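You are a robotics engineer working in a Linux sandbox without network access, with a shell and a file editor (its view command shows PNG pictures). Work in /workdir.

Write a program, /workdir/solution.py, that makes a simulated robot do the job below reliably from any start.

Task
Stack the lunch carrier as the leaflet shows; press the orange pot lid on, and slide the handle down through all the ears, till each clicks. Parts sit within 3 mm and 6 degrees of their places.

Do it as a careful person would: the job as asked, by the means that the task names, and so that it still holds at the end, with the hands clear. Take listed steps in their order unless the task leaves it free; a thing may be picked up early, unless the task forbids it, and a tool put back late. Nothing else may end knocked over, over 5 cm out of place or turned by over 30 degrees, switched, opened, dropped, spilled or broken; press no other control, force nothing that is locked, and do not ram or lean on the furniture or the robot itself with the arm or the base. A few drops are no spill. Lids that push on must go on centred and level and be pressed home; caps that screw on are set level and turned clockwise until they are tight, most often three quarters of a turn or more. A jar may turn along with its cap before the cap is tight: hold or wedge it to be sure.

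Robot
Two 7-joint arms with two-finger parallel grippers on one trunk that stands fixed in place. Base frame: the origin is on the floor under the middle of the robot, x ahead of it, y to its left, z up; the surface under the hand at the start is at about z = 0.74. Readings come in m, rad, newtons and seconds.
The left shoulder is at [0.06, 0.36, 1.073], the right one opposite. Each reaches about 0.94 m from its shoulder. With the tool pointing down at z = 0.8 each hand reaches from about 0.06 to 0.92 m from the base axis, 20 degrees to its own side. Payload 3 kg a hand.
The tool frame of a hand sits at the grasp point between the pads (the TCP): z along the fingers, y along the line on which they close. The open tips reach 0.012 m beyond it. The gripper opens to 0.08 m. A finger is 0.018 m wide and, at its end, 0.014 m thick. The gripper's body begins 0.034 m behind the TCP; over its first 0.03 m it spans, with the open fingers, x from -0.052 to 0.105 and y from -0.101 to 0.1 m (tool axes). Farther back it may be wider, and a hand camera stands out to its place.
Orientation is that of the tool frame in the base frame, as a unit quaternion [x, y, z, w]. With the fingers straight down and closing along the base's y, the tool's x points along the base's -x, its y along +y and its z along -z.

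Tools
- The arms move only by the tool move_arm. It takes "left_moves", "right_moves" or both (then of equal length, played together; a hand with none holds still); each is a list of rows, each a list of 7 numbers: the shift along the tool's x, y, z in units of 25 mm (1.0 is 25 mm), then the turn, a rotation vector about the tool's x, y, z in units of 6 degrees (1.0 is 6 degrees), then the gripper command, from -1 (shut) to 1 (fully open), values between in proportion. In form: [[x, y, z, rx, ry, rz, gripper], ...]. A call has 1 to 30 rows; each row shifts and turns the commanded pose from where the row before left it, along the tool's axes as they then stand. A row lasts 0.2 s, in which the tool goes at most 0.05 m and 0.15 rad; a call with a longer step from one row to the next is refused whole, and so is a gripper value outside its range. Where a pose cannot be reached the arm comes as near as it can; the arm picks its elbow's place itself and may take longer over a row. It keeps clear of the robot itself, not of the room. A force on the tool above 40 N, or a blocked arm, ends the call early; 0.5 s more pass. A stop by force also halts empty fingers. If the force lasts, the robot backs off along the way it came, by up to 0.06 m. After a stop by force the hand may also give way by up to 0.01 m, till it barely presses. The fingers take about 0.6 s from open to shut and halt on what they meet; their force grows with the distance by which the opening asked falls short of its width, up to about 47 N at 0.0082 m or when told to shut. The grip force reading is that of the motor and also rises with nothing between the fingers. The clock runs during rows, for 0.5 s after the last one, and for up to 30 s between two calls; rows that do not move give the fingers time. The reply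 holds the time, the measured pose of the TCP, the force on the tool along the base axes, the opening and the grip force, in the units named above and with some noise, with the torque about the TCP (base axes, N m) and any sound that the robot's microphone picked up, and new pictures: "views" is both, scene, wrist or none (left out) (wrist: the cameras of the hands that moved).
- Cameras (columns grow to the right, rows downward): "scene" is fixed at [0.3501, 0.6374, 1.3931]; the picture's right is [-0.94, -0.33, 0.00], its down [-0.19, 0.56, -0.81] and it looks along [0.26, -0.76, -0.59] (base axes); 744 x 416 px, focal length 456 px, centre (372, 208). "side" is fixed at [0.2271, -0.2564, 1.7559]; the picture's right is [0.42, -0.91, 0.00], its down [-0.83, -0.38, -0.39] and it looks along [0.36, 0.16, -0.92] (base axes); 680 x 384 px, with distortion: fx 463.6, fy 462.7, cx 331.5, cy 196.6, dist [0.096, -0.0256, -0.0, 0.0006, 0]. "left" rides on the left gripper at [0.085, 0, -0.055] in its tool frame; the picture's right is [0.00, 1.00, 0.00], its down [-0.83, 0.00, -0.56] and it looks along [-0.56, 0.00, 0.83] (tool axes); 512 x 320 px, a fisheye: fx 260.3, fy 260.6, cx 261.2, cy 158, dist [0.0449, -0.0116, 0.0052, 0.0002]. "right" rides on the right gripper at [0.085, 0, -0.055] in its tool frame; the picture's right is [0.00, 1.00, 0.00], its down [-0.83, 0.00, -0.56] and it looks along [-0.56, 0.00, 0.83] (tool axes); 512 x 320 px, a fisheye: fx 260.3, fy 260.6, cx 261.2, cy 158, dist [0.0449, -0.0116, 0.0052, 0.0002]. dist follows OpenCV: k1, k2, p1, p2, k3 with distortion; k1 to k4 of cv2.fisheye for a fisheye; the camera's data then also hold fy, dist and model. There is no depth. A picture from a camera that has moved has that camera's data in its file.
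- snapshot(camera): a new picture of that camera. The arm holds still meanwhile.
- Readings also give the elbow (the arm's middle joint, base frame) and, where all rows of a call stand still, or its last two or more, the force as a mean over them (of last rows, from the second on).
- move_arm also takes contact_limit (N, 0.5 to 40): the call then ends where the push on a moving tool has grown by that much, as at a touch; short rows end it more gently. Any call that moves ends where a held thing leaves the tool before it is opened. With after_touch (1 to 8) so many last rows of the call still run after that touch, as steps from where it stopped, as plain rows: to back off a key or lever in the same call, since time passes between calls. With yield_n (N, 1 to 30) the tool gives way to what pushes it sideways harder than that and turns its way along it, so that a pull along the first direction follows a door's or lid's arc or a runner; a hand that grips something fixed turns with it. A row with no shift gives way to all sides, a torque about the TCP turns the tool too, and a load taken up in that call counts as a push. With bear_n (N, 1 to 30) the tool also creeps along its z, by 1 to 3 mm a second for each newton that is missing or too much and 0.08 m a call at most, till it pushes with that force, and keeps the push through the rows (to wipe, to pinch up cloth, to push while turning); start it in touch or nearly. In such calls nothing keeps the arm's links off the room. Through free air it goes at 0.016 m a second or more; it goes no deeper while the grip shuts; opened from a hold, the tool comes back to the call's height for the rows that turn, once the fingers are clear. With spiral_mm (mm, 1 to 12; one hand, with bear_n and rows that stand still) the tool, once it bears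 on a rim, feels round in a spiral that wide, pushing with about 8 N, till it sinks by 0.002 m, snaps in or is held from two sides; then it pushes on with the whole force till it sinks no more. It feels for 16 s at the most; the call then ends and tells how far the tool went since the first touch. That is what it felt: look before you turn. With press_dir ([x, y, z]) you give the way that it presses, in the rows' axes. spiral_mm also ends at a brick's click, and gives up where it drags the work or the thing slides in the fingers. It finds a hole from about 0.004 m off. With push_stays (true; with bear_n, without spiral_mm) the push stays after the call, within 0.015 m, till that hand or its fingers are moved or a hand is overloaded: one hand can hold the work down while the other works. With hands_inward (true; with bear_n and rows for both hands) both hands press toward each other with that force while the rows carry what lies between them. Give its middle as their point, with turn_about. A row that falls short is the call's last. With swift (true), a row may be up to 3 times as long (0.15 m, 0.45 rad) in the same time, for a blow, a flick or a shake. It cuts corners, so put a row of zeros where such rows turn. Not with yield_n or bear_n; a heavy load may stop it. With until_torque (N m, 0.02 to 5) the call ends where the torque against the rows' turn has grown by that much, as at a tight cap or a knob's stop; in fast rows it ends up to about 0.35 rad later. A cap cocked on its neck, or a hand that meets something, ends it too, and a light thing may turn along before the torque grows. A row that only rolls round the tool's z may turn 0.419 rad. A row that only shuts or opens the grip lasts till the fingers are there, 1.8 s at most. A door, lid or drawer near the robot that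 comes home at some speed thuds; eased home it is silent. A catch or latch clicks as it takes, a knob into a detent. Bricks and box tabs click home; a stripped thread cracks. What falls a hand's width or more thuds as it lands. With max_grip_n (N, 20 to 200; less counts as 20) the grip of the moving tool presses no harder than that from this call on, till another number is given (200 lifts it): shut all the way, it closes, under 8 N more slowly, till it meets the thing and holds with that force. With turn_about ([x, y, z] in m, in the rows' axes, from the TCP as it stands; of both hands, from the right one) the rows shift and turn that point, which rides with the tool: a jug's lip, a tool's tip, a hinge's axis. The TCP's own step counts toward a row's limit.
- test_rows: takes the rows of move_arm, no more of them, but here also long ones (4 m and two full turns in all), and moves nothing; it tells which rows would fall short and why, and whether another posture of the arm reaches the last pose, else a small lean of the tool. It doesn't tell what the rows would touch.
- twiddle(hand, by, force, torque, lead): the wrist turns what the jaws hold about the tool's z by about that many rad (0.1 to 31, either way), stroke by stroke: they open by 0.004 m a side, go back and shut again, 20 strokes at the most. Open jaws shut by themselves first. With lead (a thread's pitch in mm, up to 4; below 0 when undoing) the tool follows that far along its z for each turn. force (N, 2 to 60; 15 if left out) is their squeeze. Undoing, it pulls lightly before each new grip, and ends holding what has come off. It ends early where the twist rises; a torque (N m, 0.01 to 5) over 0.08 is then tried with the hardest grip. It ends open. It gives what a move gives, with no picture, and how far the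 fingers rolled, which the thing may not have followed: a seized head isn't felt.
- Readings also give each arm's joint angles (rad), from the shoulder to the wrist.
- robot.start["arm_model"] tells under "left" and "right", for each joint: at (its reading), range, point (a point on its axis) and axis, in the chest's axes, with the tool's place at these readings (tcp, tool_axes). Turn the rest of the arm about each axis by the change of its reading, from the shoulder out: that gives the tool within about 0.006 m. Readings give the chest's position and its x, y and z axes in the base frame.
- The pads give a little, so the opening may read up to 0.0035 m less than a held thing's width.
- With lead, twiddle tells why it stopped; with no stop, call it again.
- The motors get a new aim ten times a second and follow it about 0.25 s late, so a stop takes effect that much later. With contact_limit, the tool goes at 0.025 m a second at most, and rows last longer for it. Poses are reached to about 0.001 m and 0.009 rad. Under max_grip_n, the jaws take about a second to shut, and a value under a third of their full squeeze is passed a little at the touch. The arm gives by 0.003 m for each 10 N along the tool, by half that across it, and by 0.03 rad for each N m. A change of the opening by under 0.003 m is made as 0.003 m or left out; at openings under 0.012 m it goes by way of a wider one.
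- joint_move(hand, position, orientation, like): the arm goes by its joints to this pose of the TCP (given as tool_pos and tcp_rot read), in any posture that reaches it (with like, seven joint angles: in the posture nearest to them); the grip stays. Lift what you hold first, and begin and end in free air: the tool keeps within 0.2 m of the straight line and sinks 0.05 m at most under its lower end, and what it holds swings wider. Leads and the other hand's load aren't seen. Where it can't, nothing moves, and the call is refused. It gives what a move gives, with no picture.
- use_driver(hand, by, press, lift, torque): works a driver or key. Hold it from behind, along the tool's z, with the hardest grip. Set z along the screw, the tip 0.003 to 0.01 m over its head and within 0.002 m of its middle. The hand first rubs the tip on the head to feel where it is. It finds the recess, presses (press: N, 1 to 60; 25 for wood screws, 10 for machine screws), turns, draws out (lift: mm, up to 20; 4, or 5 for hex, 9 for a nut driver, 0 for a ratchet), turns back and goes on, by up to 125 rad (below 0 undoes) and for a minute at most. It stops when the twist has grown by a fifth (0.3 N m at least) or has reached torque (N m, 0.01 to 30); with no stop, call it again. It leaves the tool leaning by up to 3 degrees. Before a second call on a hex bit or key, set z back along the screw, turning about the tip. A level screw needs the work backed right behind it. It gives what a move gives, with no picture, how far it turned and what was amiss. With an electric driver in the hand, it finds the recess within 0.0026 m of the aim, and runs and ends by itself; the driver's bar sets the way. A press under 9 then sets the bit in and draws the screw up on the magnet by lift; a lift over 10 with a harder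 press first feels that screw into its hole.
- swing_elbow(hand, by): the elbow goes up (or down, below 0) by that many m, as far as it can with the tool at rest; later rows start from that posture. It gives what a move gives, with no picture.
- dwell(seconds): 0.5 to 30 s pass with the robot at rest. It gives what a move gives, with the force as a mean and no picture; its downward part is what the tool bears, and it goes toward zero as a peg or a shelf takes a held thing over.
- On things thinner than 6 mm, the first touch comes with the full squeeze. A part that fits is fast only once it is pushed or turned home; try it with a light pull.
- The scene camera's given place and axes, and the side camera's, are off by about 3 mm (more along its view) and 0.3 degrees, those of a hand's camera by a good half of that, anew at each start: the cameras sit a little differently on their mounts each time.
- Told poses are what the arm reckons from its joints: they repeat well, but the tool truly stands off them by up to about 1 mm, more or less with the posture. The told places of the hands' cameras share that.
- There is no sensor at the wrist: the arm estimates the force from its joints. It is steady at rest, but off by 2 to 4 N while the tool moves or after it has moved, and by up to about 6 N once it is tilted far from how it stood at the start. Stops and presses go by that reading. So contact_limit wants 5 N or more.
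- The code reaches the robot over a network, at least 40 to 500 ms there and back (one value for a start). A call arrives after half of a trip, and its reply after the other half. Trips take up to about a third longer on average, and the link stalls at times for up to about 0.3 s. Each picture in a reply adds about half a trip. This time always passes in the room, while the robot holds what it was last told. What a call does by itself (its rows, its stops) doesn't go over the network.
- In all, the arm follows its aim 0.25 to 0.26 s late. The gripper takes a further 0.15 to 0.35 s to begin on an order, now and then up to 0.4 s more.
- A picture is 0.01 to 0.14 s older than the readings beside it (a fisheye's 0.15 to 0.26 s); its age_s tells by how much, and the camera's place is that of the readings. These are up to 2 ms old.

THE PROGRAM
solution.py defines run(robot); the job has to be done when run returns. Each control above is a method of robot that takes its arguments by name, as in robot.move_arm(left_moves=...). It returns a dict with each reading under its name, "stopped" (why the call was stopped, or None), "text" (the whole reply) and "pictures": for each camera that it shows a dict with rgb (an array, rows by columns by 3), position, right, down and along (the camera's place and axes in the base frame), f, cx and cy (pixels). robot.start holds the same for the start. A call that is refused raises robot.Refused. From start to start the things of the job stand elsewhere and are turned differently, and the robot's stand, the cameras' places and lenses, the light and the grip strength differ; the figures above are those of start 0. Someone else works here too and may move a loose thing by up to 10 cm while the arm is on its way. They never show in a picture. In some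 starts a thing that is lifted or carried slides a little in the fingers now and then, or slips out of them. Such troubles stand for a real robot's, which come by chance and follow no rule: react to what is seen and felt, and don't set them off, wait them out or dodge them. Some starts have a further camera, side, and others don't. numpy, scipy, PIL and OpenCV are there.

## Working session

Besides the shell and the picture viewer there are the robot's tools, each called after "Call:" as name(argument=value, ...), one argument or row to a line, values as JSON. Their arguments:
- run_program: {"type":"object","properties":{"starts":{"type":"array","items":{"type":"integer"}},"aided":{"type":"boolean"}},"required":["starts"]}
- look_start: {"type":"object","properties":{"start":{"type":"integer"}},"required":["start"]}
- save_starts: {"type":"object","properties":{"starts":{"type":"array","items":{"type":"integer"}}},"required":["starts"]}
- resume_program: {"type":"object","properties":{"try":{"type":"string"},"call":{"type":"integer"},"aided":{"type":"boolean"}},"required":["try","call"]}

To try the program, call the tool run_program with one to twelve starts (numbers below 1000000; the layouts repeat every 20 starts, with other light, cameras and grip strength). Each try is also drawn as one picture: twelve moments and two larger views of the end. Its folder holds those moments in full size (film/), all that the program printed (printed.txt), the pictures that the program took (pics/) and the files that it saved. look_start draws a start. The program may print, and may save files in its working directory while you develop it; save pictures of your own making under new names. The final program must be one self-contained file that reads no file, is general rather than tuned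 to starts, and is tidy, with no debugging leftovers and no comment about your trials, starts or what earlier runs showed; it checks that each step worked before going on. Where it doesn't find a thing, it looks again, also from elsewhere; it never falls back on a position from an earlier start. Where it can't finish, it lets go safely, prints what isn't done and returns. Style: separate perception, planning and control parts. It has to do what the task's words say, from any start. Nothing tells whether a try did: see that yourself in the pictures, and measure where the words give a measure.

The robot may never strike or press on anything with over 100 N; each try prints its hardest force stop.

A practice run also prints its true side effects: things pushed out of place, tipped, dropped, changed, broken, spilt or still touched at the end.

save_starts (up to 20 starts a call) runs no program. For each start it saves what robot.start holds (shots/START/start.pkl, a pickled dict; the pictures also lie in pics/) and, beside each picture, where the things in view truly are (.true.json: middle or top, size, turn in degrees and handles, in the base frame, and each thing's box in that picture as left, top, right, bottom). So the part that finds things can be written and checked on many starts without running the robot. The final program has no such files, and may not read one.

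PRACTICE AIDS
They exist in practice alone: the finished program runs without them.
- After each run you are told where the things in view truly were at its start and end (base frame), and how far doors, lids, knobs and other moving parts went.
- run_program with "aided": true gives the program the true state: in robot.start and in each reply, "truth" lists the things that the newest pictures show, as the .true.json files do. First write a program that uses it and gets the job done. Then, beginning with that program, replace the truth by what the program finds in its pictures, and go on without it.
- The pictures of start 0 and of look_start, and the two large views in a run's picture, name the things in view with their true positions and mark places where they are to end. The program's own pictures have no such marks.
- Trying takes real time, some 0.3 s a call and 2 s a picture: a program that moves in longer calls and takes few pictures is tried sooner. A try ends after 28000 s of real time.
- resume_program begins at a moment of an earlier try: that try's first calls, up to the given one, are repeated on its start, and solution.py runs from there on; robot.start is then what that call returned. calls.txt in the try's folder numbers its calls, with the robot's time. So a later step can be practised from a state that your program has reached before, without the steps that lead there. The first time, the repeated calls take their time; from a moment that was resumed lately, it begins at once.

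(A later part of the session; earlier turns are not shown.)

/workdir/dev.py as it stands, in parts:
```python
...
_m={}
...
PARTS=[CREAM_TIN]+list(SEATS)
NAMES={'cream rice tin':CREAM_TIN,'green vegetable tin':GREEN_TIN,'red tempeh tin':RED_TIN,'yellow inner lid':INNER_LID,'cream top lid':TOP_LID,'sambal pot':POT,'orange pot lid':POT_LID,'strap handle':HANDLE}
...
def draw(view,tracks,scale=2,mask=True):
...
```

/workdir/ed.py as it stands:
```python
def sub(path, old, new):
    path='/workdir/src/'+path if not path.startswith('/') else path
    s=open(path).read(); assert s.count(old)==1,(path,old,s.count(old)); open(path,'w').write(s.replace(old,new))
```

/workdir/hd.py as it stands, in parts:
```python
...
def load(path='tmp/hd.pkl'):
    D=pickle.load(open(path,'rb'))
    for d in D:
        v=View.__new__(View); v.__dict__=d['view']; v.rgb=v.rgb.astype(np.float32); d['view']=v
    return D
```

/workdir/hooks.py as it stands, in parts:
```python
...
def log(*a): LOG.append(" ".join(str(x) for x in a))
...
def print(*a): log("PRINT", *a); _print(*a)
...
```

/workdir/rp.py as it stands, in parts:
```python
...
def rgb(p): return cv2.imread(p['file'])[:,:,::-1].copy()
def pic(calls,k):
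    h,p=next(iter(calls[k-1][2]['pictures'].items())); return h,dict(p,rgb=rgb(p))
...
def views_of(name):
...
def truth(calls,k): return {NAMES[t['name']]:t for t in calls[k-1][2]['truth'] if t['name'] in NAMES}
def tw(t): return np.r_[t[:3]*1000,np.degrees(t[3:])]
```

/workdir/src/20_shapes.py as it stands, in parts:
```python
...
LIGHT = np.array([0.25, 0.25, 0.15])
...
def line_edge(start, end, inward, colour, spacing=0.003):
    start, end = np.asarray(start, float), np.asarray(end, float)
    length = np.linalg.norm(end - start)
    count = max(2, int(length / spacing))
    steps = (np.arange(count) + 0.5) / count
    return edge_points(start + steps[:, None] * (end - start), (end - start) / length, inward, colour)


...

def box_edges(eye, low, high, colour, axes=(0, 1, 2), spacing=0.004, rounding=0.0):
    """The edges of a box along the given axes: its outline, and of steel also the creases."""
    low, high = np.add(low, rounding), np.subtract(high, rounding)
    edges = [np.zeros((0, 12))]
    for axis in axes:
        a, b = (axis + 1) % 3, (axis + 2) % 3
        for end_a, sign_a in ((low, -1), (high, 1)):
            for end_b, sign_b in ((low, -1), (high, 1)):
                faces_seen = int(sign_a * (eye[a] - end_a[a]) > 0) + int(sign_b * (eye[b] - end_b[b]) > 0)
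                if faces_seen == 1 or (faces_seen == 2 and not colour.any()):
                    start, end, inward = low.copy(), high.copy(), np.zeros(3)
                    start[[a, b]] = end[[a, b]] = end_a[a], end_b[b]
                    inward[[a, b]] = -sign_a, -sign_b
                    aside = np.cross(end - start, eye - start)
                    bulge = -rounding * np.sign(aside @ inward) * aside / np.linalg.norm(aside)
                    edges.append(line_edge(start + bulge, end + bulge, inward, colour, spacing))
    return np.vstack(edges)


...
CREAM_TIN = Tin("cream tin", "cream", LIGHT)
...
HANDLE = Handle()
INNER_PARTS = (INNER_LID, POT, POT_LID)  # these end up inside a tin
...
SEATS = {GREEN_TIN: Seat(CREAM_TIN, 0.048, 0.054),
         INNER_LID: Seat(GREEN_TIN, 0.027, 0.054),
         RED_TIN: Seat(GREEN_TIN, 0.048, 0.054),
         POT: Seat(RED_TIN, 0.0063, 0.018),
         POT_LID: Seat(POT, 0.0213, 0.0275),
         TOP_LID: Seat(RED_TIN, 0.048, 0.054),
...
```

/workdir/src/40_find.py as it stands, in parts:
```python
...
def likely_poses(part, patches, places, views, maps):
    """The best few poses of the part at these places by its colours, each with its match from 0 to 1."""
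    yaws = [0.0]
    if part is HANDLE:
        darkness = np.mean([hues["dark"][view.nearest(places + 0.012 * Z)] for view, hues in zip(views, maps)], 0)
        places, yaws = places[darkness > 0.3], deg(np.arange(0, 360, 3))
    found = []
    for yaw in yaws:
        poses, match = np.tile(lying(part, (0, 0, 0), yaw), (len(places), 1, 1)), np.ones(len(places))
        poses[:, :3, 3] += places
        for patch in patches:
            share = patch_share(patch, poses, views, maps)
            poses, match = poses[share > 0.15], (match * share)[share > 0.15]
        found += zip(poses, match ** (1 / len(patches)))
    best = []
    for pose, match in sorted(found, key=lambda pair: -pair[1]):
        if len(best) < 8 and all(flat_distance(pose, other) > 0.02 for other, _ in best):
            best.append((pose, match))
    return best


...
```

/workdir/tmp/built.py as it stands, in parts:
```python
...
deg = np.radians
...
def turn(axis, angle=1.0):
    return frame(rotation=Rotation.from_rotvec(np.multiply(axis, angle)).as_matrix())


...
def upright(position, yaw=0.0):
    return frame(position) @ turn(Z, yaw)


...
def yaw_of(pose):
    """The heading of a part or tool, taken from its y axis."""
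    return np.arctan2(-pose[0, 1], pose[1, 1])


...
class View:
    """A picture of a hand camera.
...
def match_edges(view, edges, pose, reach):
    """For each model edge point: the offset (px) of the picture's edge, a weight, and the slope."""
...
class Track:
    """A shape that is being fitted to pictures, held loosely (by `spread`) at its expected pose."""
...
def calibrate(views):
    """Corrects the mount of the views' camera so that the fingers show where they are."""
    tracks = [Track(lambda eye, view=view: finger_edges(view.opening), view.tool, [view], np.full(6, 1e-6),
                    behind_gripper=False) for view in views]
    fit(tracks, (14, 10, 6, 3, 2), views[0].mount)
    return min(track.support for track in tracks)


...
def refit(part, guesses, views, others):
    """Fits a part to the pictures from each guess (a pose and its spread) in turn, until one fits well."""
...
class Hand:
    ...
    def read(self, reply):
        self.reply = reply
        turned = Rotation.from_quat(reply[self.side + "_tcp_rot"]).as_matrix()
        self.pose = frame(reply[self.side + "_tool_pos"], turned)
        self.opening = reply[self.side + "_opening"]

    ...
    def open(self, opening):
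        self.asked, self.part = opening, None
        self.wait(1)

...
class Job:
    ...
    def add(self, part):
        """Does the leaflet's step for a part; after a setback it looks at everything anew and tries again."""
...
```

```bash
cd /workdir && python - <<'E'
from ed import sub
sub('40_find.py','if len(best) < 8 and','if len(best) < 5 and')
sub('20_shapes.py','''def box_edges(eye, low, high, colour, axes=(0, 1, 2), spacing=0.004, rounding=0.0):
    """The edges of a box along the given axes: its outline, and of steel also the creases."""''','''def box_edges(eye, low, high, colour, spacing=0.004, rounding=0.0):
    """The edges of a box: its outline, and of steel also the creases."""''')
sub('20_shapes.py','    for axis in axes:\n        a, b','    for axis in range(3):\n        a, b')
E
ls runs/020_start50 runs/020_start50/film | head -40; cat runs/020_start50/log.txt | head -120; tail -5 runs/020_start50/calls.txt
```

```text
runs/020_start50:
calls.txt
film
film.png
log.txt
pics
printed.txt
rec.pkl
solution.py

runs/020_start50/film:
00_0s.png
01_38s.png
02_54s.png
03_89s.png
04_109s.png
05_137s.png
06_162s.png
07_203s.png
08_242s.png
09_298s.png
10_350s.png
11_422s.png
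#0 add green tin
#0 survey
   found level 751.4 missing []
#10 ready_base
   route cream tin 0.3 left last lean 0 [ 549.6 -109.6  751.4]
     fit #13 cream tin sup 0.21 sh 0.94 g [0] d [ 3.  -2.5  1.2  0.  -0.  -0.8] z 752.6
PRINT Setback with the green tin: the cream tin is not where it was.
#13 free_hands
#15 survey
     search green tin 0.67 {} [580.8 139.1 751.3]
   found level 751.4 missing []
#25 ready_base
   route cream tin 0.3 left last lean 0 [540.  -80.  751.4]
     fit #28 cream tin sup 0.93 sh 0.94 g [0] d [-0.3  0.7  1.2  0.1  0.   0.1] z 752.6
     fit #28 cream tin sup 0.93 sh 0.94 g [0] d [-0.   0.  -0.   0.1  0.   0. ] z 752.6
#28 take left cream tin
   feel #29 False [-0.3 -0.3 -0.7 -0.   0.1 -0.1] F [0.7, -0.7, 1.3] z 829.1
     fit #30 cream tin sup 0.89 sh 0.91 g [0] d [-0.  -0.1  0.4  0.2  0.   1.1] z 752.4
     fit #30 cream tin sup 0.91 sh 0.91 g [0] d [ 0.   0.1 -0.   0.1  0.   0. ] z 752.3
   feel #32 False [ 0.   0.1  0.3  0.1 -0.2  0.1] F [3.2, -0.2, 0.3] z 797.8
   shut 0.0027 33.7
#35 set_down left
     fit #38 cream tin sup 0.78 sh 0.70 g [0] d [-2.1 -1.2 -0.1 -0.1  0.3  1.3] z 827.1
   #39 stopped in row 23 (left hand): the force on the tool changed by as muc
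   feel #39 True [ 0.  -1.2 -4.7 -0.3  0.   0. ] F [0.5, -1.6, -0.2] z 798.0
     fit #42 cream tin sup 0.92 sh 0.93 g [0] d [0.2 0.2 0.2 0.2 0.  0.5] z 752.6
     fit #42 cream tin sup 0.93 sh 0.93 g [0] d [-0.   0.1 -0.   0.1  0.   0.1] z 752.5
   route green tin 0.3 left last lean 0 [540.3 -80.8 800.5]
     fit #44 green tin sup 0.81 sh 0.93 g [0] d [ 0.7  0.9 -0.8  0.2 -0.   0. ] z 751.6
     fit #44 green tin sup 0.82 sh 0.93 g [0] d [ 0.   0.1 -0.   0.1 -0.   0. ] z 751.6
#44 take left green tin
   feel #45 False [ 0.5  0.2  0.3 -0.1  0.5 -0.2] F [2.9, -1.1, 0.3] z 827.0
     fit #46 green tin sup 0.81 sh 0.87 g [0] d [ 0.7  0.  -0.7  0.2 -0.1  0.2] z 751.6
     fit #46 green tin sup 0.81 sh 0.87 g [0] d [ 0.   0.1 -0.1  0.1 -0.  -0. ] z 751.6
   feel #48 False [ 0.  -0.7 -0.1  0.  -0.1 -0.1] F [1.8, -1.7, 0.6] z 797.4
   shut 0.0027 34.1
#51 put_in_stack left
     fit #54 green tin sup 0.71 sh 0.76 g [0] d [ 1.5 -1.1  0.2 -0.1 -0.2 -1.4] z 828.4
     fit #54 cream tin sup 0.88 sh 0.67 g [0] d [ 0.6  2.3 -0.1 -0.  -0.  -0. ] z 752.5
   stack moved [ 0.6  2.3 -0.1 -0.  -0.  -0. ]
   feel #55 False [ 0.  -0.7  0.3  0.1 -0.2  0.1] F [1.7, -0.9, -1.0] z 859.1
     fit #56 green tin sup 0.72 sh 0.76 g [0] d [-0.  -0.1  0.1 -0.   0.  -0.1] z 813.6
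     fit #56 cream tin sup 0.85 sh 0.68 g [0] d [-0.  -0.1 -0.1 -0.  -0.  -0.1] z 752.5
   feel #57 False [-0.3  0.4 -0.6 -0.2  0.4  0.2] F [2.3, 0.1, -1.3] z 854.9
   feel #58 False [ 0.1  0.2 -0.6  0.3  0.1 -0.3] F [2.8, -1.2, 0.2] z 845.4
     fit #59 green tin sup 0.71 sh 0.78 g [0] d [-0.1  0.2 -1.3 -0.7  0.2 -0.1] z 798.6
     fit #59 cream tin sup 0.66 sh 0.67 g [0] d [-0.  -0.2 -0.1 -0.  -0.  -0.4] z 752.5
   seated? green tin True [-0.2  0.2 -2.  -0.5 -0.1  0.6] from base [ 0.2 -0.2  0.6]
     fit #62 green tin sup 0.82 sh 0.90 g [0] d [ 0.1 -0.  -1.5 -0.2 -0.3  0.1] z 799.0
   seated? green tin True [ 0.1 -0.  -1.5 -0.2 -0.3  0.1] from base [-0.1  0.   0.1]
#62 add yellow inner lid
   route yellow inner lid 0.0 left last lean 0 [540.9 -78.8 827.5]
     fit #65 yellow inner lid sup 0.99 sh 1.00 g [0] d [ 2.3 -1.8  0.1  0.   0.2  0. ] z 752.1
#65 take left yellow inner lid
   feel #66 False [-0.3 -0.9 -0.9 -0.1  0.2 -0.1] F [1.1, -1.5, 1.6] z 801.0
     fit #67 yellow inner lid sup 0.98 sh 0.88 g [0] d [ 0.3 -0.1  0.1  0.1  0.2  0. ] z 752.1
   feel #69 False [-0.5  0.6  0.5  0.4 -0.1 -0.1] F [1.6, -1.9, 1.4] z 769.6
   shut 0.0207 34.6
#72 put_in_stack left
     fit #75 yellow inner lid sup 0.99 sh 0.73 g [0] d [-0.2  0.3  0.5  0.2  0.2 -0. ] z 874.3
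     fit #75 green tin sup 0.73 sh 0.48 g [0] d [ 0.2  0.6 -0.1 -0.   0.  -0.2] z 800.4
   feel #76 False [-0.3  0.5  0.3  0.2  0.2 -0.1] F [0.6, 1.6, -0.1] z 878.4
     fit #77 yellow inner lid sup 0.98 sh 0.73 g [0] d [-0.1 -0.1 -0.  -0.4  0.  -0. ] z 861.1
     fit #77 green tin sup 0.67 sh 0.48 g [0] d [ 0.   0.  -0.2 -0.   0.   0. ] z 800.3
   feel #78 False [ 0.3 -0.  -0.7  0.1 -0.2  0. ] F [0.9, 0.1, 0.4] z 874.5
   #79 stopped in row 18 (left hand): the force on the tool changed by as muc
   feel #79 True [ 0.2 -0.2 -1.7 -0.1  0.  -0.1] F [0.1, -1.0, 2.8] z 845.0
   seated? yellow inner lid True [-0.1 -0.2  0.2  0.1  0.   0. ] from base [ -0.3  -0.1 -12.6]
   seated? yellow inner lid True [-0.4 -0.  -0.2  0.2  0.3  0. ] from base [ -0.5   0.2 -12.7]
#82 add red tin
   route red tin 0.3 right last lean 0 [540.6 -79.4 848.5]
     fit #87 red tin sup 0.79 sh 0.92 g [0] d [ 0.9  0.7 -0.8  0.1  0.1 -1.9] z 751.2
     fit #87 red tin sup 0.81 sh 0.92 g [0] d [-0.1  0.1 -0.   0.1  0.1 -0.1] z 751.2
#87 take right red tin
   feel #88 False [-0.4 -1.3 -0.3  0.5  0.  -0.2] F [0.1, 0.5, 1.7] z 827.4
     fit #89 red tin sup 0.78 sh 0.88 g [0] d [ 0.   0.4 -1.6 -0.2 -0.  -0. ] z 750.0
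     fit #89 red tin sup 0.78 sh 0.88 g [0] d [ 0.  -0.1  0.  -0.1  0.   0. ] z 750.1
   feel #91 False [-0.4  0.4 -0.3  0.1  0.2 -0.1] F [1.5, 0.6, 1.6] z 796.6
   shut 0.0027 34.1
#94 put_in_stack right
     fit #97 red tin sup 0.68 sh 0.75 g [0] d [ 0.6 -0.6 -0.4 -0.3 -0.2 -1.6] z 877.1
     fit #97 green tin sup 0.78 sh 0.51 g [0] d [ 0.3 -1.2 -0.1  0.   0.   0.3] z 800.4
   feel #98 False [ 0.5  0.5  0.1  0.3 -0.   0.6] F [-0.2, 0.3, -0.9] z 908.1
     fit #99 red tin sup 0.66 sh 0.75 g [0] d [ 0.1 -0.2  0.1 -0.  -0.   0. ] z 862.0
     fit #99 green tin sup 0.71 sh 0.52 g [0] d [-0.1  0.  -0.1  0.   0.   0.1] z 800.4
   feel #100 False [-0.1 -0.5  0.3 -0.1  0.1  0.1] F [0.0, 0.3, -1.2] z 902.8
   feel #101 False [-0.4 -0.   0.3  0.   0.1  0.1] F [0.9, -0.8, -0.3] z 893.3
     fit #102 red tin sup 0.68 sh 0.75 g [0] d [-0.1  0.  -0.  -0.   0.1  0.1] z 846.8
     fit #102 green tin sup 0.42 sh 0.65 g [0] d [-0.2 -0.  -0.   0.   0.  -0.1] z 800.5
   seated? red tin True [-0.5 -0.  -1.8 -0.1  0.  -0.1] from base [ 0.4  0.  -0. ]
     fit #105 red tin sup 0.77 sh 0.90 g [0] d [-0.8 -0.  -2.6 -0.3 -0.4  0.7] z 846.0
   seated? red tin True [-0.8 -0.  -2.6 -0.3 -0.4  0.7] from base [ 0.7 -0.   0.8]
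#105 add sambal pot
   route sambal pot 0.0 left last lean 0 [541.3 -78.3 854.8]
     fit #110 sambal pot sup 0.98 sh 1.00 g [0] d [ 1.4 -1.1  0.3 -0.1 -0.1  0. ] z 751.9
#110 take left sambal pot
   feel #111 False [-0.3  0.1  0.7  0.2  0.4 -0.2] F [1.9, -0.1, 1.5] z 809.2
     fit #112 sambal pot sup 0.97 sh 1.00 g [0] d [ 0.3 -0.   0.4 -0.1 -0.2  0. ] z 751.9
   feel #114 False [ 0.   0.1 -0.7 -0.2  0.2 -0.2] F [1.0, 0.3, 1.7] z 780.6
   shut 0.0357 18.2
#117 put_in_stack left
     fit #120 sambal pot sup 0.95 sh 0.66 g [0] d [ 1.4 -0.6 -0.3 -0.1 -0.4  0. ] z 922.0
     fit #120 red tin sup 0.78 sh 0.72 g [0] d [ 0.2  0.6 -0.2 -0.  -0.  -0.2] z 848.3
   feel #121 False [ 0.2 -0.4  0.4  0.1 -0.2  0.1] F [1.6, -0.1, 0.8] z 938.1
     fit #122 sambal pot sup 0.98 sh 0.66 g [0] d [ 0.1 -0.1 -0.1 -0.1 -0.1 -0. ] z 909.4
     fit #122 red tin sup 0.80 sh 0.72 g [0] d [ 0.  -0.1 -0.3 -0.  -0.   0. ] z 848.2
   feel #123 False [-0.7  0.3 -0.2  0.1  0.3 -0.4] F [1.3, -1.1, 0.2] z 933.7
   feel #124 False [ 1.   0.5 -0.2 -0.3 -0.   0.2] F [2.6, -1.0, 2.3] z 903.8
   feel #125 False [-0.7 -0.4  0.1  0.3  0.  -0.1] F [2.1, -0.4, 0.8] z 898.4
   feel #126 False [-0.1  0.5 -0.9  0.2 -0.1 -0.1] F [1.9, -0.3, 3.7] z 883.3
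   seated? sambal pot True [ 0.3  0.3 -0.5 -0.2  0.  -0. ] from base [ 1.   0.3 16.1]
   seated? sambal pot True [-0.7  0.9  0.  -0.2 -0.2  0. ] from base [-0.2  0.7 16. ]
#129 add orange pot lid
   route orange pot lid 0.0 right last lean 0 [540.2 -78.1 876.1]
     fit #134 orange pot lid sup 0.99 sh 1.00 g [0] d [ 0.4 -1.4  0.2 -0.   0.  -0. ] z 751.8
#134 take right orange pot lid
   feel #135 False [-0.  -0.1 -0.5 -0.  -0.  -0.1] F [1.2, 1.2, 0.8] z 796.1
     fit #136 orange pot lid sup 0.96 sh 1.00 g [0] d [ 0.2  0.3 -0.1 -0.   0.1 -0. ] z 751.4
   feel #138 False [-0.4 -0.1  0.6 -0.  -0.1 -0.1] F [0.5, 1.6, -0.8] z 764.6
   shut 0.0432 20.2
217 414.0 s move_arm
218 415.3 s move_arm
219 416.7 s move_arm
220 418.1 s move_arm
221 422.2 s move_arm
```

```bash
cd /workdir && cat > drift.py <<'E'
"""offsets of the stacked parts from the base, by the last truth seen"""
from rp import *
rows=[]
for name in sorted(os.path.basename(p) for pat in sys.argv[1:] for p in glob.glob('runs/'+pat)):
    st,calls=pickle.load(open(f'runs/{name}/rec.pkl','rb')); last={}
    base=None; out={}
    for _,k,r in calls:
        if r.get('pictures') and r.get('truth'):
            T={NAMES[t['name']]:t for t in r['truth'] if t['name'] in NAMES}
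            if CREAM_TIN in T: base=np.array(T[CREAM_TIN]['centre'])
            for p,t in T.items():
                if base is not None and np.hypot(*(np.array(t['centre'])-base)[:2])<0.008: out[p]=(np.array(t['centre'])-base)[:2]*1000
    row=[out.get(p,[np.nan]*2) for p in SEATS]; rows.append(row)
    print(name,*['%3.0f%3.0f |'%tuple(x) for x in row])
print(list(SEATS)); print(np.nanmean(rows,0).T); print(np.nanstd(rows,0).T)
E
python drift.py '019_*' '020_*'; python - <<'E'
import pickle
st,calls=pickle.load(open('/workdir/runs/020_start50/rec.pkl','rb'))
print(st['truth'][:3])
E
```

```text
019_start0   0 -1 |   0  0 |  -1  0 |  -1 -1 |  -1 -1 |  -1  0 |  -3 -1 |
019_start3  -1  1 |  -1  0 |  -2  0 |  -2 -1 |  -2 -1 |  -1 -1 |  -3 -1 |
019_start5   0 -1 |   0 -1 |  -1 -2 |  -1 -1 |  -1 -1 |   0 -2 |   1 -1 |
020_start41   0  0 |   0  0 |  -1 -1 |  -1 -1 |  -1 -1 |  -1 -1 |  -3 -1 |
020_start42   0  1 |   0  1 |   0  1 |   0  1 |   0  1 |  -1  0 |  -2  1 |
020_start44   0  0 |   0 -1 |   0 -1 |   0 -2 |   0 -2 |   0 -1 |  -2 -3 |
020_start46  -1  0 |  -1  0 |  -2  0 |  -2  1 |  -2  1 |  -1  0 |  -2 -1 |
020_start47  -1  0 |  -2  0 |  -3  1 |  -3  1 |  -3  1 |  -2  1 |  -3 -1 |
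020_start48  -1  0 |  -1  0 |  -2  0 |  -2 -1 |  -2 -1 |  -3 -1 |  -3 -1 |
020_start49  -1  1 |  -1  1 |  -1  0 |  -2 -1 |  -2 -1 |   0  0 |  -3  4 |
020_start50   0  1 |   0  1 |  -1  1 |  -1  1 |  -1  1 |  -2  2 |  -4  0 |
020_start51  -1  0 |  -1  1 |  -2  0 |  -2  0 |  -2  0 |  -1  0 |  -2  0 |
020_start52   0  0 |   1  0 |   0  1 |  -1  1 |  -1  1 |   0  0 |  -2 -1 |
020_start53   1 -1 |   2 -1 |   2 -1 |   3 -1 |   3 -1 |   2 -2 |   1 -4 |
020_start54  -1 -1 |  -2 -1 |  -2 -1 |  -1 -1 |  -1 -1 |  -1 -2 |  -3 -2 |
[green tin, yellow inner lid, red tin, sambal pot, orange pot lid, cream top lid, handle]
[[-0.4  -0.4  -1.07 -1.07 -1.07 -0.8  -2.2 ]
 [ 0.    0.   -0.13 -0.33 -0.33 -0.47 -0.8 ]]
[[0.61 1.02 1.18 1.34 1.34 1.11 1.38]
 [0.73 0.73 0.88 1.01 1.01 1.09 1.72]]
[{'name': 'cream rice tin', 'centre': [0.551, -0.11, 0.779], 'size': [0.141, 0.11, 0.054], 'yaw': -85.0, 'tilt': 0, 'foot_top_z': [0.752, 0.806]}, {'name': 'green vegetable tin', 'centre': [0.583, 0.139, 0.779], 'size': [0.141, 0.11, 0.054], 'yaw': -90.0, 'tilt': 0, 'foot_top_z': [0.752, 0.806]}, {'name': 'yellow inner lid', 'centre': [0.582, 0.294, 0.761], 'size': [0.103, 0.103, 0.019], 'yaw': -90.0, 'tilt': 0, 'foot_top_z': [0.752, 0.771]}]
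```

```bash
cd /workdir && grep -l Replay *.py; cat t19.py t20.py | head -80
```

```text
hooks.py
solution.py
from rp import *
cases=[]
for name,D,M in calibrated():
    for d in D:
        if 'handle' in d['tag'] and HANDLE in d['poses']: cases.append((d['view'],d['poses'][HANDLE],'lie'))
for run,ks,hs in (('017_start8',(197,199),(205,208,211,213)),('017_start9',(209,211),(217,220,223,225))):
    calls,view=views_of(run)
    for k in ks:
        t=truth(calls,k)[HANDLE]; cases.append((view(k),upright([*t['centre'][:2],0.7595],deg(t['yaw']))@turn(X,np.pi/2)@shift(z=0.0915),'lie2'))
    for k in hs[1:]:
        t=truth(calls,k)[HANDLE]; cases.append((view(k),upright(t['centre'],deg(t['yaw']))@shift(z=0.0915),'up'))
pickle.dump([(v.__dict__,p,k) for v,p,k in cases],open('tmp/hcases.pkl','wb'))
def ev(tag):
    out={}
    for v,p,k in cases:
        t=refit(HANDLE,[p],[v],np.array([.005,.005,.005,.005 if k!='up' else .05,.05,.005 if k!='up' else .05]),[])
        out.setdefault(k,[]).append(np.r_[tw(twist_between(p,t.pose)),t.support])
    print(tag); 
    for k,a in out.items(): print('  ',k,len(a),np.mean(a,0),np.std(a,0))
for r,g in ((0,(39,7.5,9)),(3,(39,7.5,9)),(5,(39,7.5,9)),(3,(38,7.5,9)),(3,(38,7.5,8.5))):
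    HANDLE.rounding=r/1000; HANDLE.grip=np.array(g)/1000; ev((r,g))
from rp import *
cases=[]
for run,ks,hs,ps in (('017_start8',(197,199),(205,208,211,213),202),('017_start9',(209,211),(217,220,223,225),214)):
    calls,view=views_of(run)
    t=truth(calls,ks[1])[HANDLE]; lie=upright([*t['centre'][:2],0.7595],deg(t['yaw']))@turn(X,np.pi/2)@shift(z=0.0915)
    held=inverse(tool_of(calls[ps][2],'right'))@lie; print(tw(twist_between(inverse(grasps_of(HANDLE)[0].pose),held)))
    held=inverse(grasps_of(HANDLE)[0].pose)@shift(0,*twist_between(inverse(grasps_of(HANDLE)[0].pose),held)[1:3])
    for k in hs: v=view(k); cases.append((v,v.tool@held))
sp=np.array([.0001,.003,.003,.05,.001,.001])
for r,g in ((0,(39,7.5,9)),(1.5,(39,7.5,9)),(2,(39,7.5,9)),(3,(39,7.5,9)),(3,(39,8,9.5))):
    HANDLE.rounding=r/1000; HANDLE.grip=np.array(g)/1000; print(r,g)
    for v,p in cases:
        t=refit(HANDLE,[p],[v],sp,[]); print('   ',tw(twist_between(p,t.pose))[1:4],'%.2f'%t.support,end='')
    print()
HANDLE.rounding=.0015; HANDLE.grip=np.array((39,7.5,9))/1000
save([draw(v,[Track(HANDLE.edges,p,[v],None)],3,mask=False)[:620,:1000] for v,p in cases[2:3]+cases[6:7]],1)
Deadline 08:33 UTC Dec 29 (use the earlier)
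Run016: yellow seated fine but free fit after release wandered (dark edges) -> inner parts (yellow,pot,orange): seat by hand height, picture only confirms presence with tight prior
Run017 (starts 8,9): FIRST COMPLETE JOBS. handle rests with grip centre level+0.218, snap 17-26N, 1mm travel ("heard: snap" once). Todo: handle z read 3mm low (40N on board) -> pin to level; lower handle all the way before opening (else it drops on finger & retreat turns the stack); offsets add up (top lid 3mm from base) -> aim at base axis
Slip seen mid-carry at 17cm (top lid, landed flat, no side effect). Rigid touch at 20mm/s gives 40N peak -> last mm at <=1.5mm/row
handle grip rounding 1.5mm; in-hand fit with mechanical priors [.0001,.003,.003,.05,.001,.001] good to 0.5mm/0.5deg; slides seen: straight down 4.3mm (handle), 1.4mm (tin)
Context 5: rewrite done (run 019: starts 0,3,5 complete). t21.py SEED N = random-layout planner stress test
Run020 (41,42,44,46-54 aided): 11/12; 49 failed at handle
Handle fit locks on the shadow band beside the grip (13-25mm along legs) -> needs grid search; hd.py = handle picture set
```

```bash
cd /workdir && cat > td.py <<'E'
"""collect close pictures of round parts with truth"""
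from rp import *
def tpose(p,t):
    c=np.array(t['centre']); return upright(c-p.height/2*Z,deg(t['yaw']))
def collect(name):
    calls,view=views_of(name); log=open(f'runs/{name}/log.txt').read(); out=[]
    byk={}
    for k,n in re.findall(r'fit #(\d+) (.*?) sup',log): byk.setdefault(int(k),set()).add(n)
    for k,ns in sorted(byk.items()):
        r=calls[k-1][2]; h=next(iter(r['pictures']))
        if r[h+'_tool_pos'][2]>1.05: continue
        T={p:t for p,t in truth(calls,k).items() if p is not HANDLE}
        P={p.name:tpose(p,t) for p,t in T.items()}; tilt={p.name:t['tilt'] for p,t in T.items()}
        ns=[n for n in ns if n in P and tilt[n]<2]
        if not ns: continue
        v=view(k); d=dict(v.__dict__); d['rgb']=np.asarray(pic(calls,k)[1]['rgb']); d['_free']=None
        out.append(dict(name=name,k=k,side=h,parts=ns,poses=P,view=d,grip=r[h+'_grasp_force']))
    return out
BY={p.name:p for p in PARTS}
def pictures(pat='tmp/td_*.pkl'):
    for f in sorted(glob.glob(pat)):
        for d in pickle.load(open(f,'rb')):
            v=View.__new__(View); v.__dict__=d['view']; v.rgb=cv2.GaussianBlur(v.rgb.astype(np.float32),(0,0),0.7); d=dict(d,view=v); d['poses']={BY[n]:p for n,p in d['poses'].items()}; d['parts']=[BY[n] for n in d['parts']]
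            yield d
if __name__=='__main__':
    for name in sorted(os.path.basename(p) for pat in sys.argv[1:] for p in glob.glob('runs/'+pat)):
        D=collect(name); pickle.dump(D,open(f'tmp/td_{name}.pkl','wb')); print(name,len(D))
E
python td.py '019_*' '020_*' | tr '\n' ' '
cat > t25.py <<'E'
from td import *
R={}
for d in pictures():
    v=d['view']
    for p in d['parts']:
        T=d['poses'][p]; others=[(q,P) for q,P in d['poses'].items() if q is not p]
        near=np.linalg.norm((T-v.tool)[:3,3])<0.075 and d['grip']>10
        kind='held' if near and (p is max(d['parts'],key=lambda q:d['poses'][q][2,3])) else 'loose' if T[2,3]<0.756 and len(d['parts'])==1 else 'stack'
        if p in INNER_PARTS and kind=='stack': continue
        row=[]
        for h in (0.01,0.00001):
            t=refit(p,[(T,[.005,.005,h,.03 if kind=='held' else .002,.03 if kind=='held' else .002,.03])],[v],others)
            e=(t.pose-T)[:3,3]*1000; F=turn(Z,yaw_of(v.tool))[:3,:3]
            row+=[*(F.T@e)[:3 if h>.001 else 2]]
        row+=[*e[:2],t.support]
        if t.support>0.55: R.setdefault((p.name,kind),[]).append(row)
print('free: ahead,left,z | fixed z: ahead,left | world x,y | sup')
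for k,a in sorted(R.items()): print('%-18s %-6s %3d'%(*k,len(a)),np.mean(a,0),np.std(a,0))
E
time python t25.py
```

```text
019_start0 48 019_start3 37 019_start5 45 020_start41 32 020_start42 41 020_start44 49 020_start46 36 020_start47 45 020_start48 35 020_start49 40 020_start50 36 020_start51 39 020_start52 35 020_start53 48 020_start54 41 free: ahead,left,z | fixed z: ahead,left | world x,y | sup
cream tin          held    10 [-0.9  -0.23  0.16 -0.8  -0.2  -0.69 -0.37  0.74] [0.51 0.51 0.33 0.54 0.75 0.44 0.85 0.1 ]
cream tin          loose   50 [-0.94 -0.22 -0.02 -0.98 -0.22 -0.83 -0.07  0.88] [0.43 0.33 0.43 0.45 0.39 0.45 0.68 0.06]
cream tin          stack   45 [-0.82 -0.01 -0.71 -0.99  0.02 -0.74  0.35  0.82] [0.46 0.45 0.63 0.49 0.47 0.53 0.7  0.06]
cream top lid      held    50 [-0.82  0.09  0.07 -0.75  0.07 -0.75 -0.    0.77] [0.34 0.37 0.5  0.35 0.36 0.33 0.39 0.07]
cream top lid      loose   48 [-0.83 -0.12  0.48 -0.62 -0.12 -0.55 -0.33  0.98] [0.32 0.48 0.39 0.41 0.47 0.44 0.43 0.02]
cream top lid      stack   47 [-0.95  0.03  0.48 -0.72  0.02 -0.71 -0.09  0.96] [0.38 0.42 0.37 0.49 0.42 0.48 0.45 0.02]
green tin          held    40 [-0.71  0.01 -1.16 -0.87 -0.01 -0.56  0.24  0.67] [0.46 0.51 0.66 0.46 0.68 0.42 0.94 0.05]
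green tin          loose   34 [-0.8   0.03 -0.93 -1.02  0.14 -0.86 -0.52  0.7 ] [0.56 0.53 0.65 0.59 0.63 0.55 0.71 0.06]
green tin          stack   86 [-0.76 -0.05 -0.77 -0.94 -0.01 -0.82  0.07  0.7 ] [0.79 0.57 3.69 0.52 0.5  0.44 0.72 0.1 ]
orange pot lid     held    32 [-1.75  0.    0.48 -1.12  0.03 -1.12 -0.11  0.9 ] [0.5  0.4  0.52 0.63 0.41 0.62 0.42 0.07]
orange pot lid     loose   32 [-1.31  0.03  0.8  -0.75  0.04 -0.75 -0.13  0.94] [0.41 0.35 0.51 0.4  0.36 0.41 0.31 0.04]
red tin            held    37 [-0.66  0.04 -1.47 -0.87 -0.09 -0.76 -0.16  0.66] [0.47 0.44 0.39 0.51 0.56 0.38 0.77 0.08]
red tin            loose   32 [-0.71 -0.04 -1.15 -1.03 -0.03 -0.75 -0.54  0.72] [0.45 0.47 0.77 0.51 0.59 0.63 0.64 0.05]
red tin            stack  111 [-0.9  -0.07 -1.71 -0.97 -0.05 -0.91 -0.14  0.74] [0.39 0.42 2.59 0.37 0.43 0.34 0.55 0.06]
sambal pot         held    30 [ 1.38  0.1  -0.89  0.54  0.39  0.49  0.37  0.77] [0.51 0.45 0.54 0.64 0.46 0.68 0.48 0.11]
sambal pot         loose   32 [-0.27 -0.02 -0.32 -0.51 -0.03 -0.5  -0.06  0.96] [0.39 0.43 0.42 0.53 0.43 0.5  0.46 0.02]
yellow inner lid   held    36 [-0.59 -0.18  0.09 -0.5  -0.2  -0.52 -0.13  0.9 ] [0.38 0.31 0.58 0.55 0.32 0.52 0.37 0.1 ]
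yellow inner lid   loose   52 [-0.56 -0.14  0.33 -0.38 -0.14 -0.38 -0.09  0.97] [0.35 0.34 0.43 0.41 0.36 0.41 0.38 0.06]
real	1m3.498s
user	1m3.036s
sys	0m0.595s
```

```bash
cd /workdir && cat > t26.py <<'E'
from rp import *
import dev
S=[]
for name in sorted(os.path.basename(p) for pat in ('019_*','020_*','018_*') for p in glob.glob('runs/'+pat)):
    try: calls,view=views_of(name)
    except Exception as e: print(name,e); continue
    ks=[k+1 for k,c in enumerate(calls) if c[2].get('pictures')][:2]
    for k in ks: S.append(tw(view(k).mount))
S=np.array(S); print(len(S),S.mean(0),S.std(0)); print(S[0::2].mean(0),S[1::2].mean(0))
E
python t26.py
```

```text
018_start1 list index out of range
30 [-0.15 -0.73  0.52 -0.07  0.01  0.02] [1.45 1.34 2.09 0.03 0.06 0.09]
[-0.28 -0.85  0.29 -0.07  0.02  0.01] [-0.01 -0.61  0.74 -0.07  0.    0.02]
```

```bash
cd /workdir && cat > t26.py <<'E'
from rp import *
import dev
V=[]
for name in sorted(os.path.basename(p) for pat in ('019_*','020_*') for p in glob.glob('runs/'+pat)):
    calls,view=views_of(name)
    ks=[k+1 for k,c in enumerate(calls) if c[2].get('pictures')][:4]
    vs=[view(k) for k in ks]; V+=[vs[0::2],vs[1::2]]
def model(x0,x1,tip,dz):
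    def finger_edges(opening):
        edges = []
        for sign in (-1, 1):
            for i,(start, end, inward) in enumerate((((0.0148, -0.004), (0.0148, 0.008), -Y), ((0.0092, -0.004), (0.0092, 0.008), Y),
                                       ((0.0105, tip), (0.0135, tip), -Z),
                                       ((0.0170, -0.0067+dz), (0.0266, -0.0205+dz), -Y))):
                ends = [(x1 if i==3 else x0, sign * (opening / 2 + out), z) for out, z in (start, end)]
                edges.append(line_edge(*ends, inward * [1, sign, 1], LIGHT, 0.0007))
        return np.vstack(edges)
    return finger_edges
for a in ((9,9,9.7,0),(8,8,9.7,0),(9,9,8.7,0),(9,9,8.7,-1),(8.5,8.5,9,0),(8.5,8.5,9,-.7),(8,9,9.7,0)):
    dev._m['finger_edges']=model(*np.array(a)/1000); S=[]
    for vs in V:
        vs[0].mount[:]=0; s=calibrate(vs); S.append(np.r_[tw(vs[0].mount),s])
    S=np.array(S); print(a,S.mean(0),S.std(0))
E
python t26.py
```

```text
(9, 9, 9.7, 0) [-0.15 -0.73  0.52 -0.07  0.01  0.02  0.84] [1.45 1.34 2.09 0.03 0.06 0.09 0.07]
(8, 8, 9.7, 0) [-0.15  0.08  1.07 -0.08  0.01  0.02  0.84] [1.45 1.34 2.09 0.03 0.06 0.09 0.07]
(9, 9, 8.7, 0) [-0.17 -0.73  0.8  -0.04  0.01  0.01  0.86] [1.43 1.34 1.99 0.02 0.05 0.08 0.07]
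(9, 9, 8.7, -1) [-0.14 -0.19 -0.31 -0.08  0.01  0.02  0.85] [1.45 1.34 2.08 0.03 0.06 0.09 0.07]
(8.5, 8.5, 9, 0) [-0.17 -0.31  1.02 -0.05  0.01  0.01  0.85] [1.45 1.34 2.03 0.02 0.06 0.08 0.07]
(8.5, 8.5, 9, -0.7) [-0.14  0.06  0.22 -0.08  0.01  0.02  0.85] [1.45 1.34 2.08 0.03 0.06 0.09 0.07]
(8, 9, 9.7, 0) [-0.2  -0.85  2.75 -0.03  0.01 -0.    0.83] [1.45 1.33 2.04 0.02 0.06 0.08 0.06]
```

```bash
cd /workdir && python - <<'E'
s=open('t26.py').read()
s=s[:s.index('def model')]+'''
# residual of each finger edge, along its length, after calibration
rows=[]
for vs in V:
    vs[0].mount[:]=0; calibrate(vs); v=vs[0]; e=finger_edges(v.opening)
    off,w,sl=match_edges(v,e,v.tool,2); n=len(e)//2; rows.append(np.r_[(off[:n]+off[n:])/2]); 
print(np.c_[e[:n,:3]*1000,np.median(rows,0),np.std(rows,0)][::2])
v=V[0][0]; t=Track(lambda eye:finger_edges(v.opening),v.tool,[v],None,behind_gripper=False)
im=draw(v,[t],7,mask=False)[::-1,::-1]; cv2.imwrite('tmp/a.png',im[1350:2240,400:1300,::-1])
'''
open('t27.py','w').write(s)
E
python t27.py
```

```text
[[  9.   -54.8   -3.65   0.     0.11]
 [  9.   -54.8   -2.24   0.02   0.13]
 [  9.   -54.8   -0.82   0.01   0.29]
 [  9.   -54.8    0.59   0.03   0.14]
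 [  9.   -54.8    2.     0.04   0.12]
 [  9.   -54.8    3.41   0.04   0.11]
 [  9.   -54.8    4.82   0.08   0.11]
 [  9.   -54.8    6.24   0.08   0.12]
 [  9.   -54.8    7.65   0.11   0.11]
 [  9.   -49.2   -2.94   1.27   0.25]
 [  9.   -49.2   -1.53   1.26   0.25]
 [  9.   -49.2   -0.12   1.22   0.26]
 [  9.   -49.2    1.29   1.19   0.26]
 [  9.   -49.2    2.71   1.11   0.27]
 [  9.   -49.2    4.12   1.07   0.26]
 [  9.   -49.2    5.53   1.03   0.25]
 [  9.   -49.2    6.94   1.01   0.27]
 [  9.   -50.88   9.7   -1.4    0.31]
 [  9.   -52.38   9.7   -1.36   0.29]
 [  9.   -57.2   -6.99  -0.21   0.08]
 [  9.   -58.    -8.14  -0.14   0.08]
 [  9.   -58.8   -9.29  -0.1    0.06]
 [  9.   -59.6  -10.44  -0.09   0.06]
 [  9.   -60.4  -11.59  -0.04   0.05]
 [  9.   -61.2  -12.74  -0.     0.05]
 [  9.   -62.   -13.89  -0.01   0.05]
 [  9.   -62.8  -15.04   0.04   0.12]
 [  9.   -63.6  -16.19   0.07   0.05]
 [  9.   -64.4  -17.34   0.1    0.13]
 [  9.   -65.2  -18.49   0.15   0.06]
 [  9.   -66.   -19.64   0.18   0.08]]
```

View /workdir/tmp/a.png

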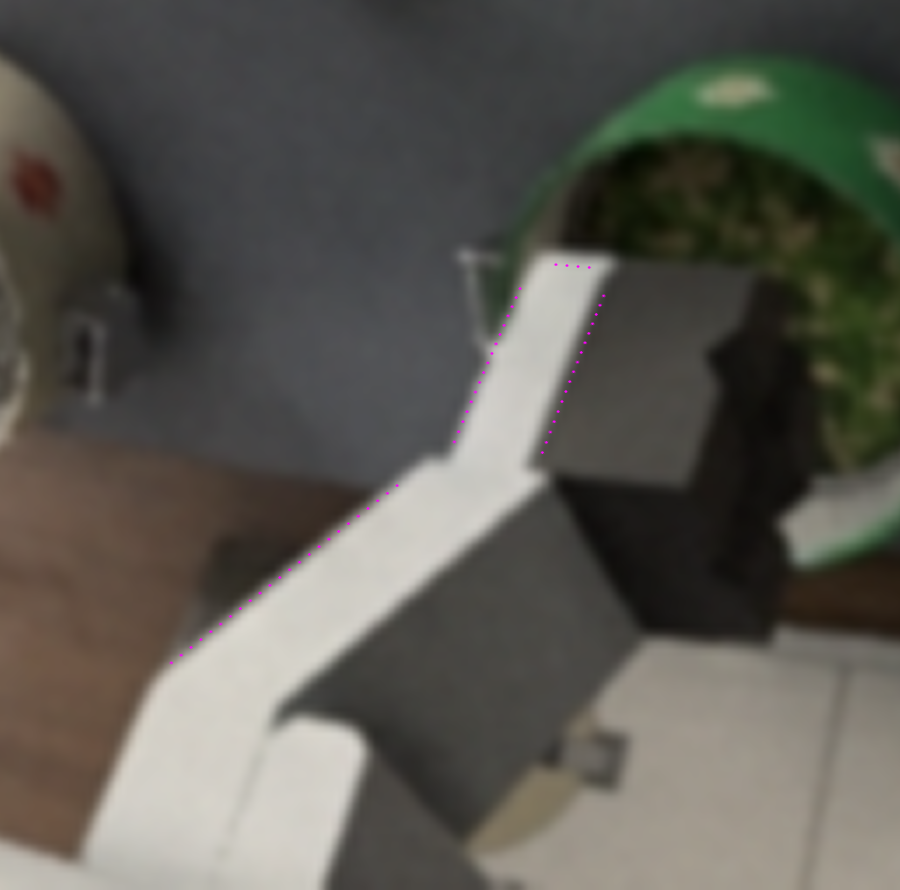

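```bash
cd /workdir && python - <<'E'
s=open('t26.py').read()
s=s[:s.index('def model')]+'''
L=np.array([[14.8,-4,14.8,8],[9.7,-4,9.7,8],[11,10.8,13.6,10.8],[17,-6.7,26.6,-20.5],[10.5,-8.5,19.5,-21.5]])/1000
INW=[-Y,Y,-Z,-Y,Y]
def lines(opening,which=None):
    edges=[]
    for sign in (-1,1):
        for i,l in enumerate(L):
            if which is None or i==which:
                edges.append(line_edge(*[(0.009,sign*(opening/2+o),z) for o,z in l.reshape(2,2)],INW[i]*[1,sign,1],LIGHT,0.0007))
    return np.vstack(edges)
base=[]
for vs in V: vs[0].mount[:]=0; calibrate(vs); base.append(vs[0].mount.copy())
dev._m['finger_edges']=lines
for it in range(4):
    M=np.array(base); M-=M.mean(0)
    for i in range(len(L)):
        ax=1 if i==2 else 0; rows=[]
        for vs,m in zip(V,M):
            vs[0].mount[:]=m
            for v in vs:
                e=lines(v.opening,i); off,w,sl=match_edges(v,e,v.tool,6 if it==0 else 2); n=len(e)//2
                d=(sl@v.tool[:3,:3])[:,1+ax]*(np.sign(e[:,1]) if ax==0 else 1); r=off/d; rows.append((r[:n]+r[n:])/2)
        r=np.median(rows,0); t=(np.arange(n)+.5)/n; c=np.polyfit(t,r,1) if i!=2 else [0,r.mean()]
        L[i,ax]+=c[1]; L[i,2+ax]+=c[0]+c[1]
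    base=[];sup=[]
    for vs in V: vs[0].mount[:]=0; sup.append(calibrate(vs)); base.append(vs[0].mount.copy())
    S=np.array([tw(m) for m in base]); print(L.ravel()*1000,S.mean(0),S.std(0),np.mean(sup),np.min(sup))
'''
open('t27.py','w').write(s)
E
python t27.py
```

```text
[ 14.62  -4.    14.55   8.     9.61  -4.     9.53   8.    11.     9.44  13.6    9.44  16.29  -6.7   25.64 -20.5    9.56  -8.5   18.14 -21.5 ] [-0.27  0.04 -0.07  0.03  0.07  0.01] [1.43 1.33 2.07 0.05 0.07 0.11] 0.9745151378126515 0.8617923024923869
[ 14.59  -4.    14.53   8.     9.58  -4.     9.5    8.    11.     9.43  13.6    9.43  16.29  -6.7   25.63 -20.5    9.57  -8.5   18.16 -21.5 ] [-0.27  0.01  0.02  0.01  0.07  0.02] [1.44 1.33 2.07 0.05 0.07 0.11] 0.9746915373733669 0.862266173334973
[ 14.59  -4.    14.53   8.     9.58  -4.     9.5    8.    11.     9.43  13.6    9.43  16.29  -6.7   25.63 -20.5    9.57  -8.5   18.16 -21.5 ] [-0.27  0.01  0.02  0.01  0.07  0.02] [1.44 1.33 2.07 0.05 0.07 0.11] 0.974899164317884 0.862250226944815
[ 14.59  -4.    14.53   8.     9.58  -4.     9.49   8.    11.     9.42  13.6    9.42  16.29  -6.7   25.63 -20.5    9.57  -8.5   18.16 -21.5 ] [-0.27  0.01  0.02  0.01  0.07  0.02] [1.44 1.33 2.06 0.05 0.07 0.11] 0.9748989685249001 0.8622602729158813
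```

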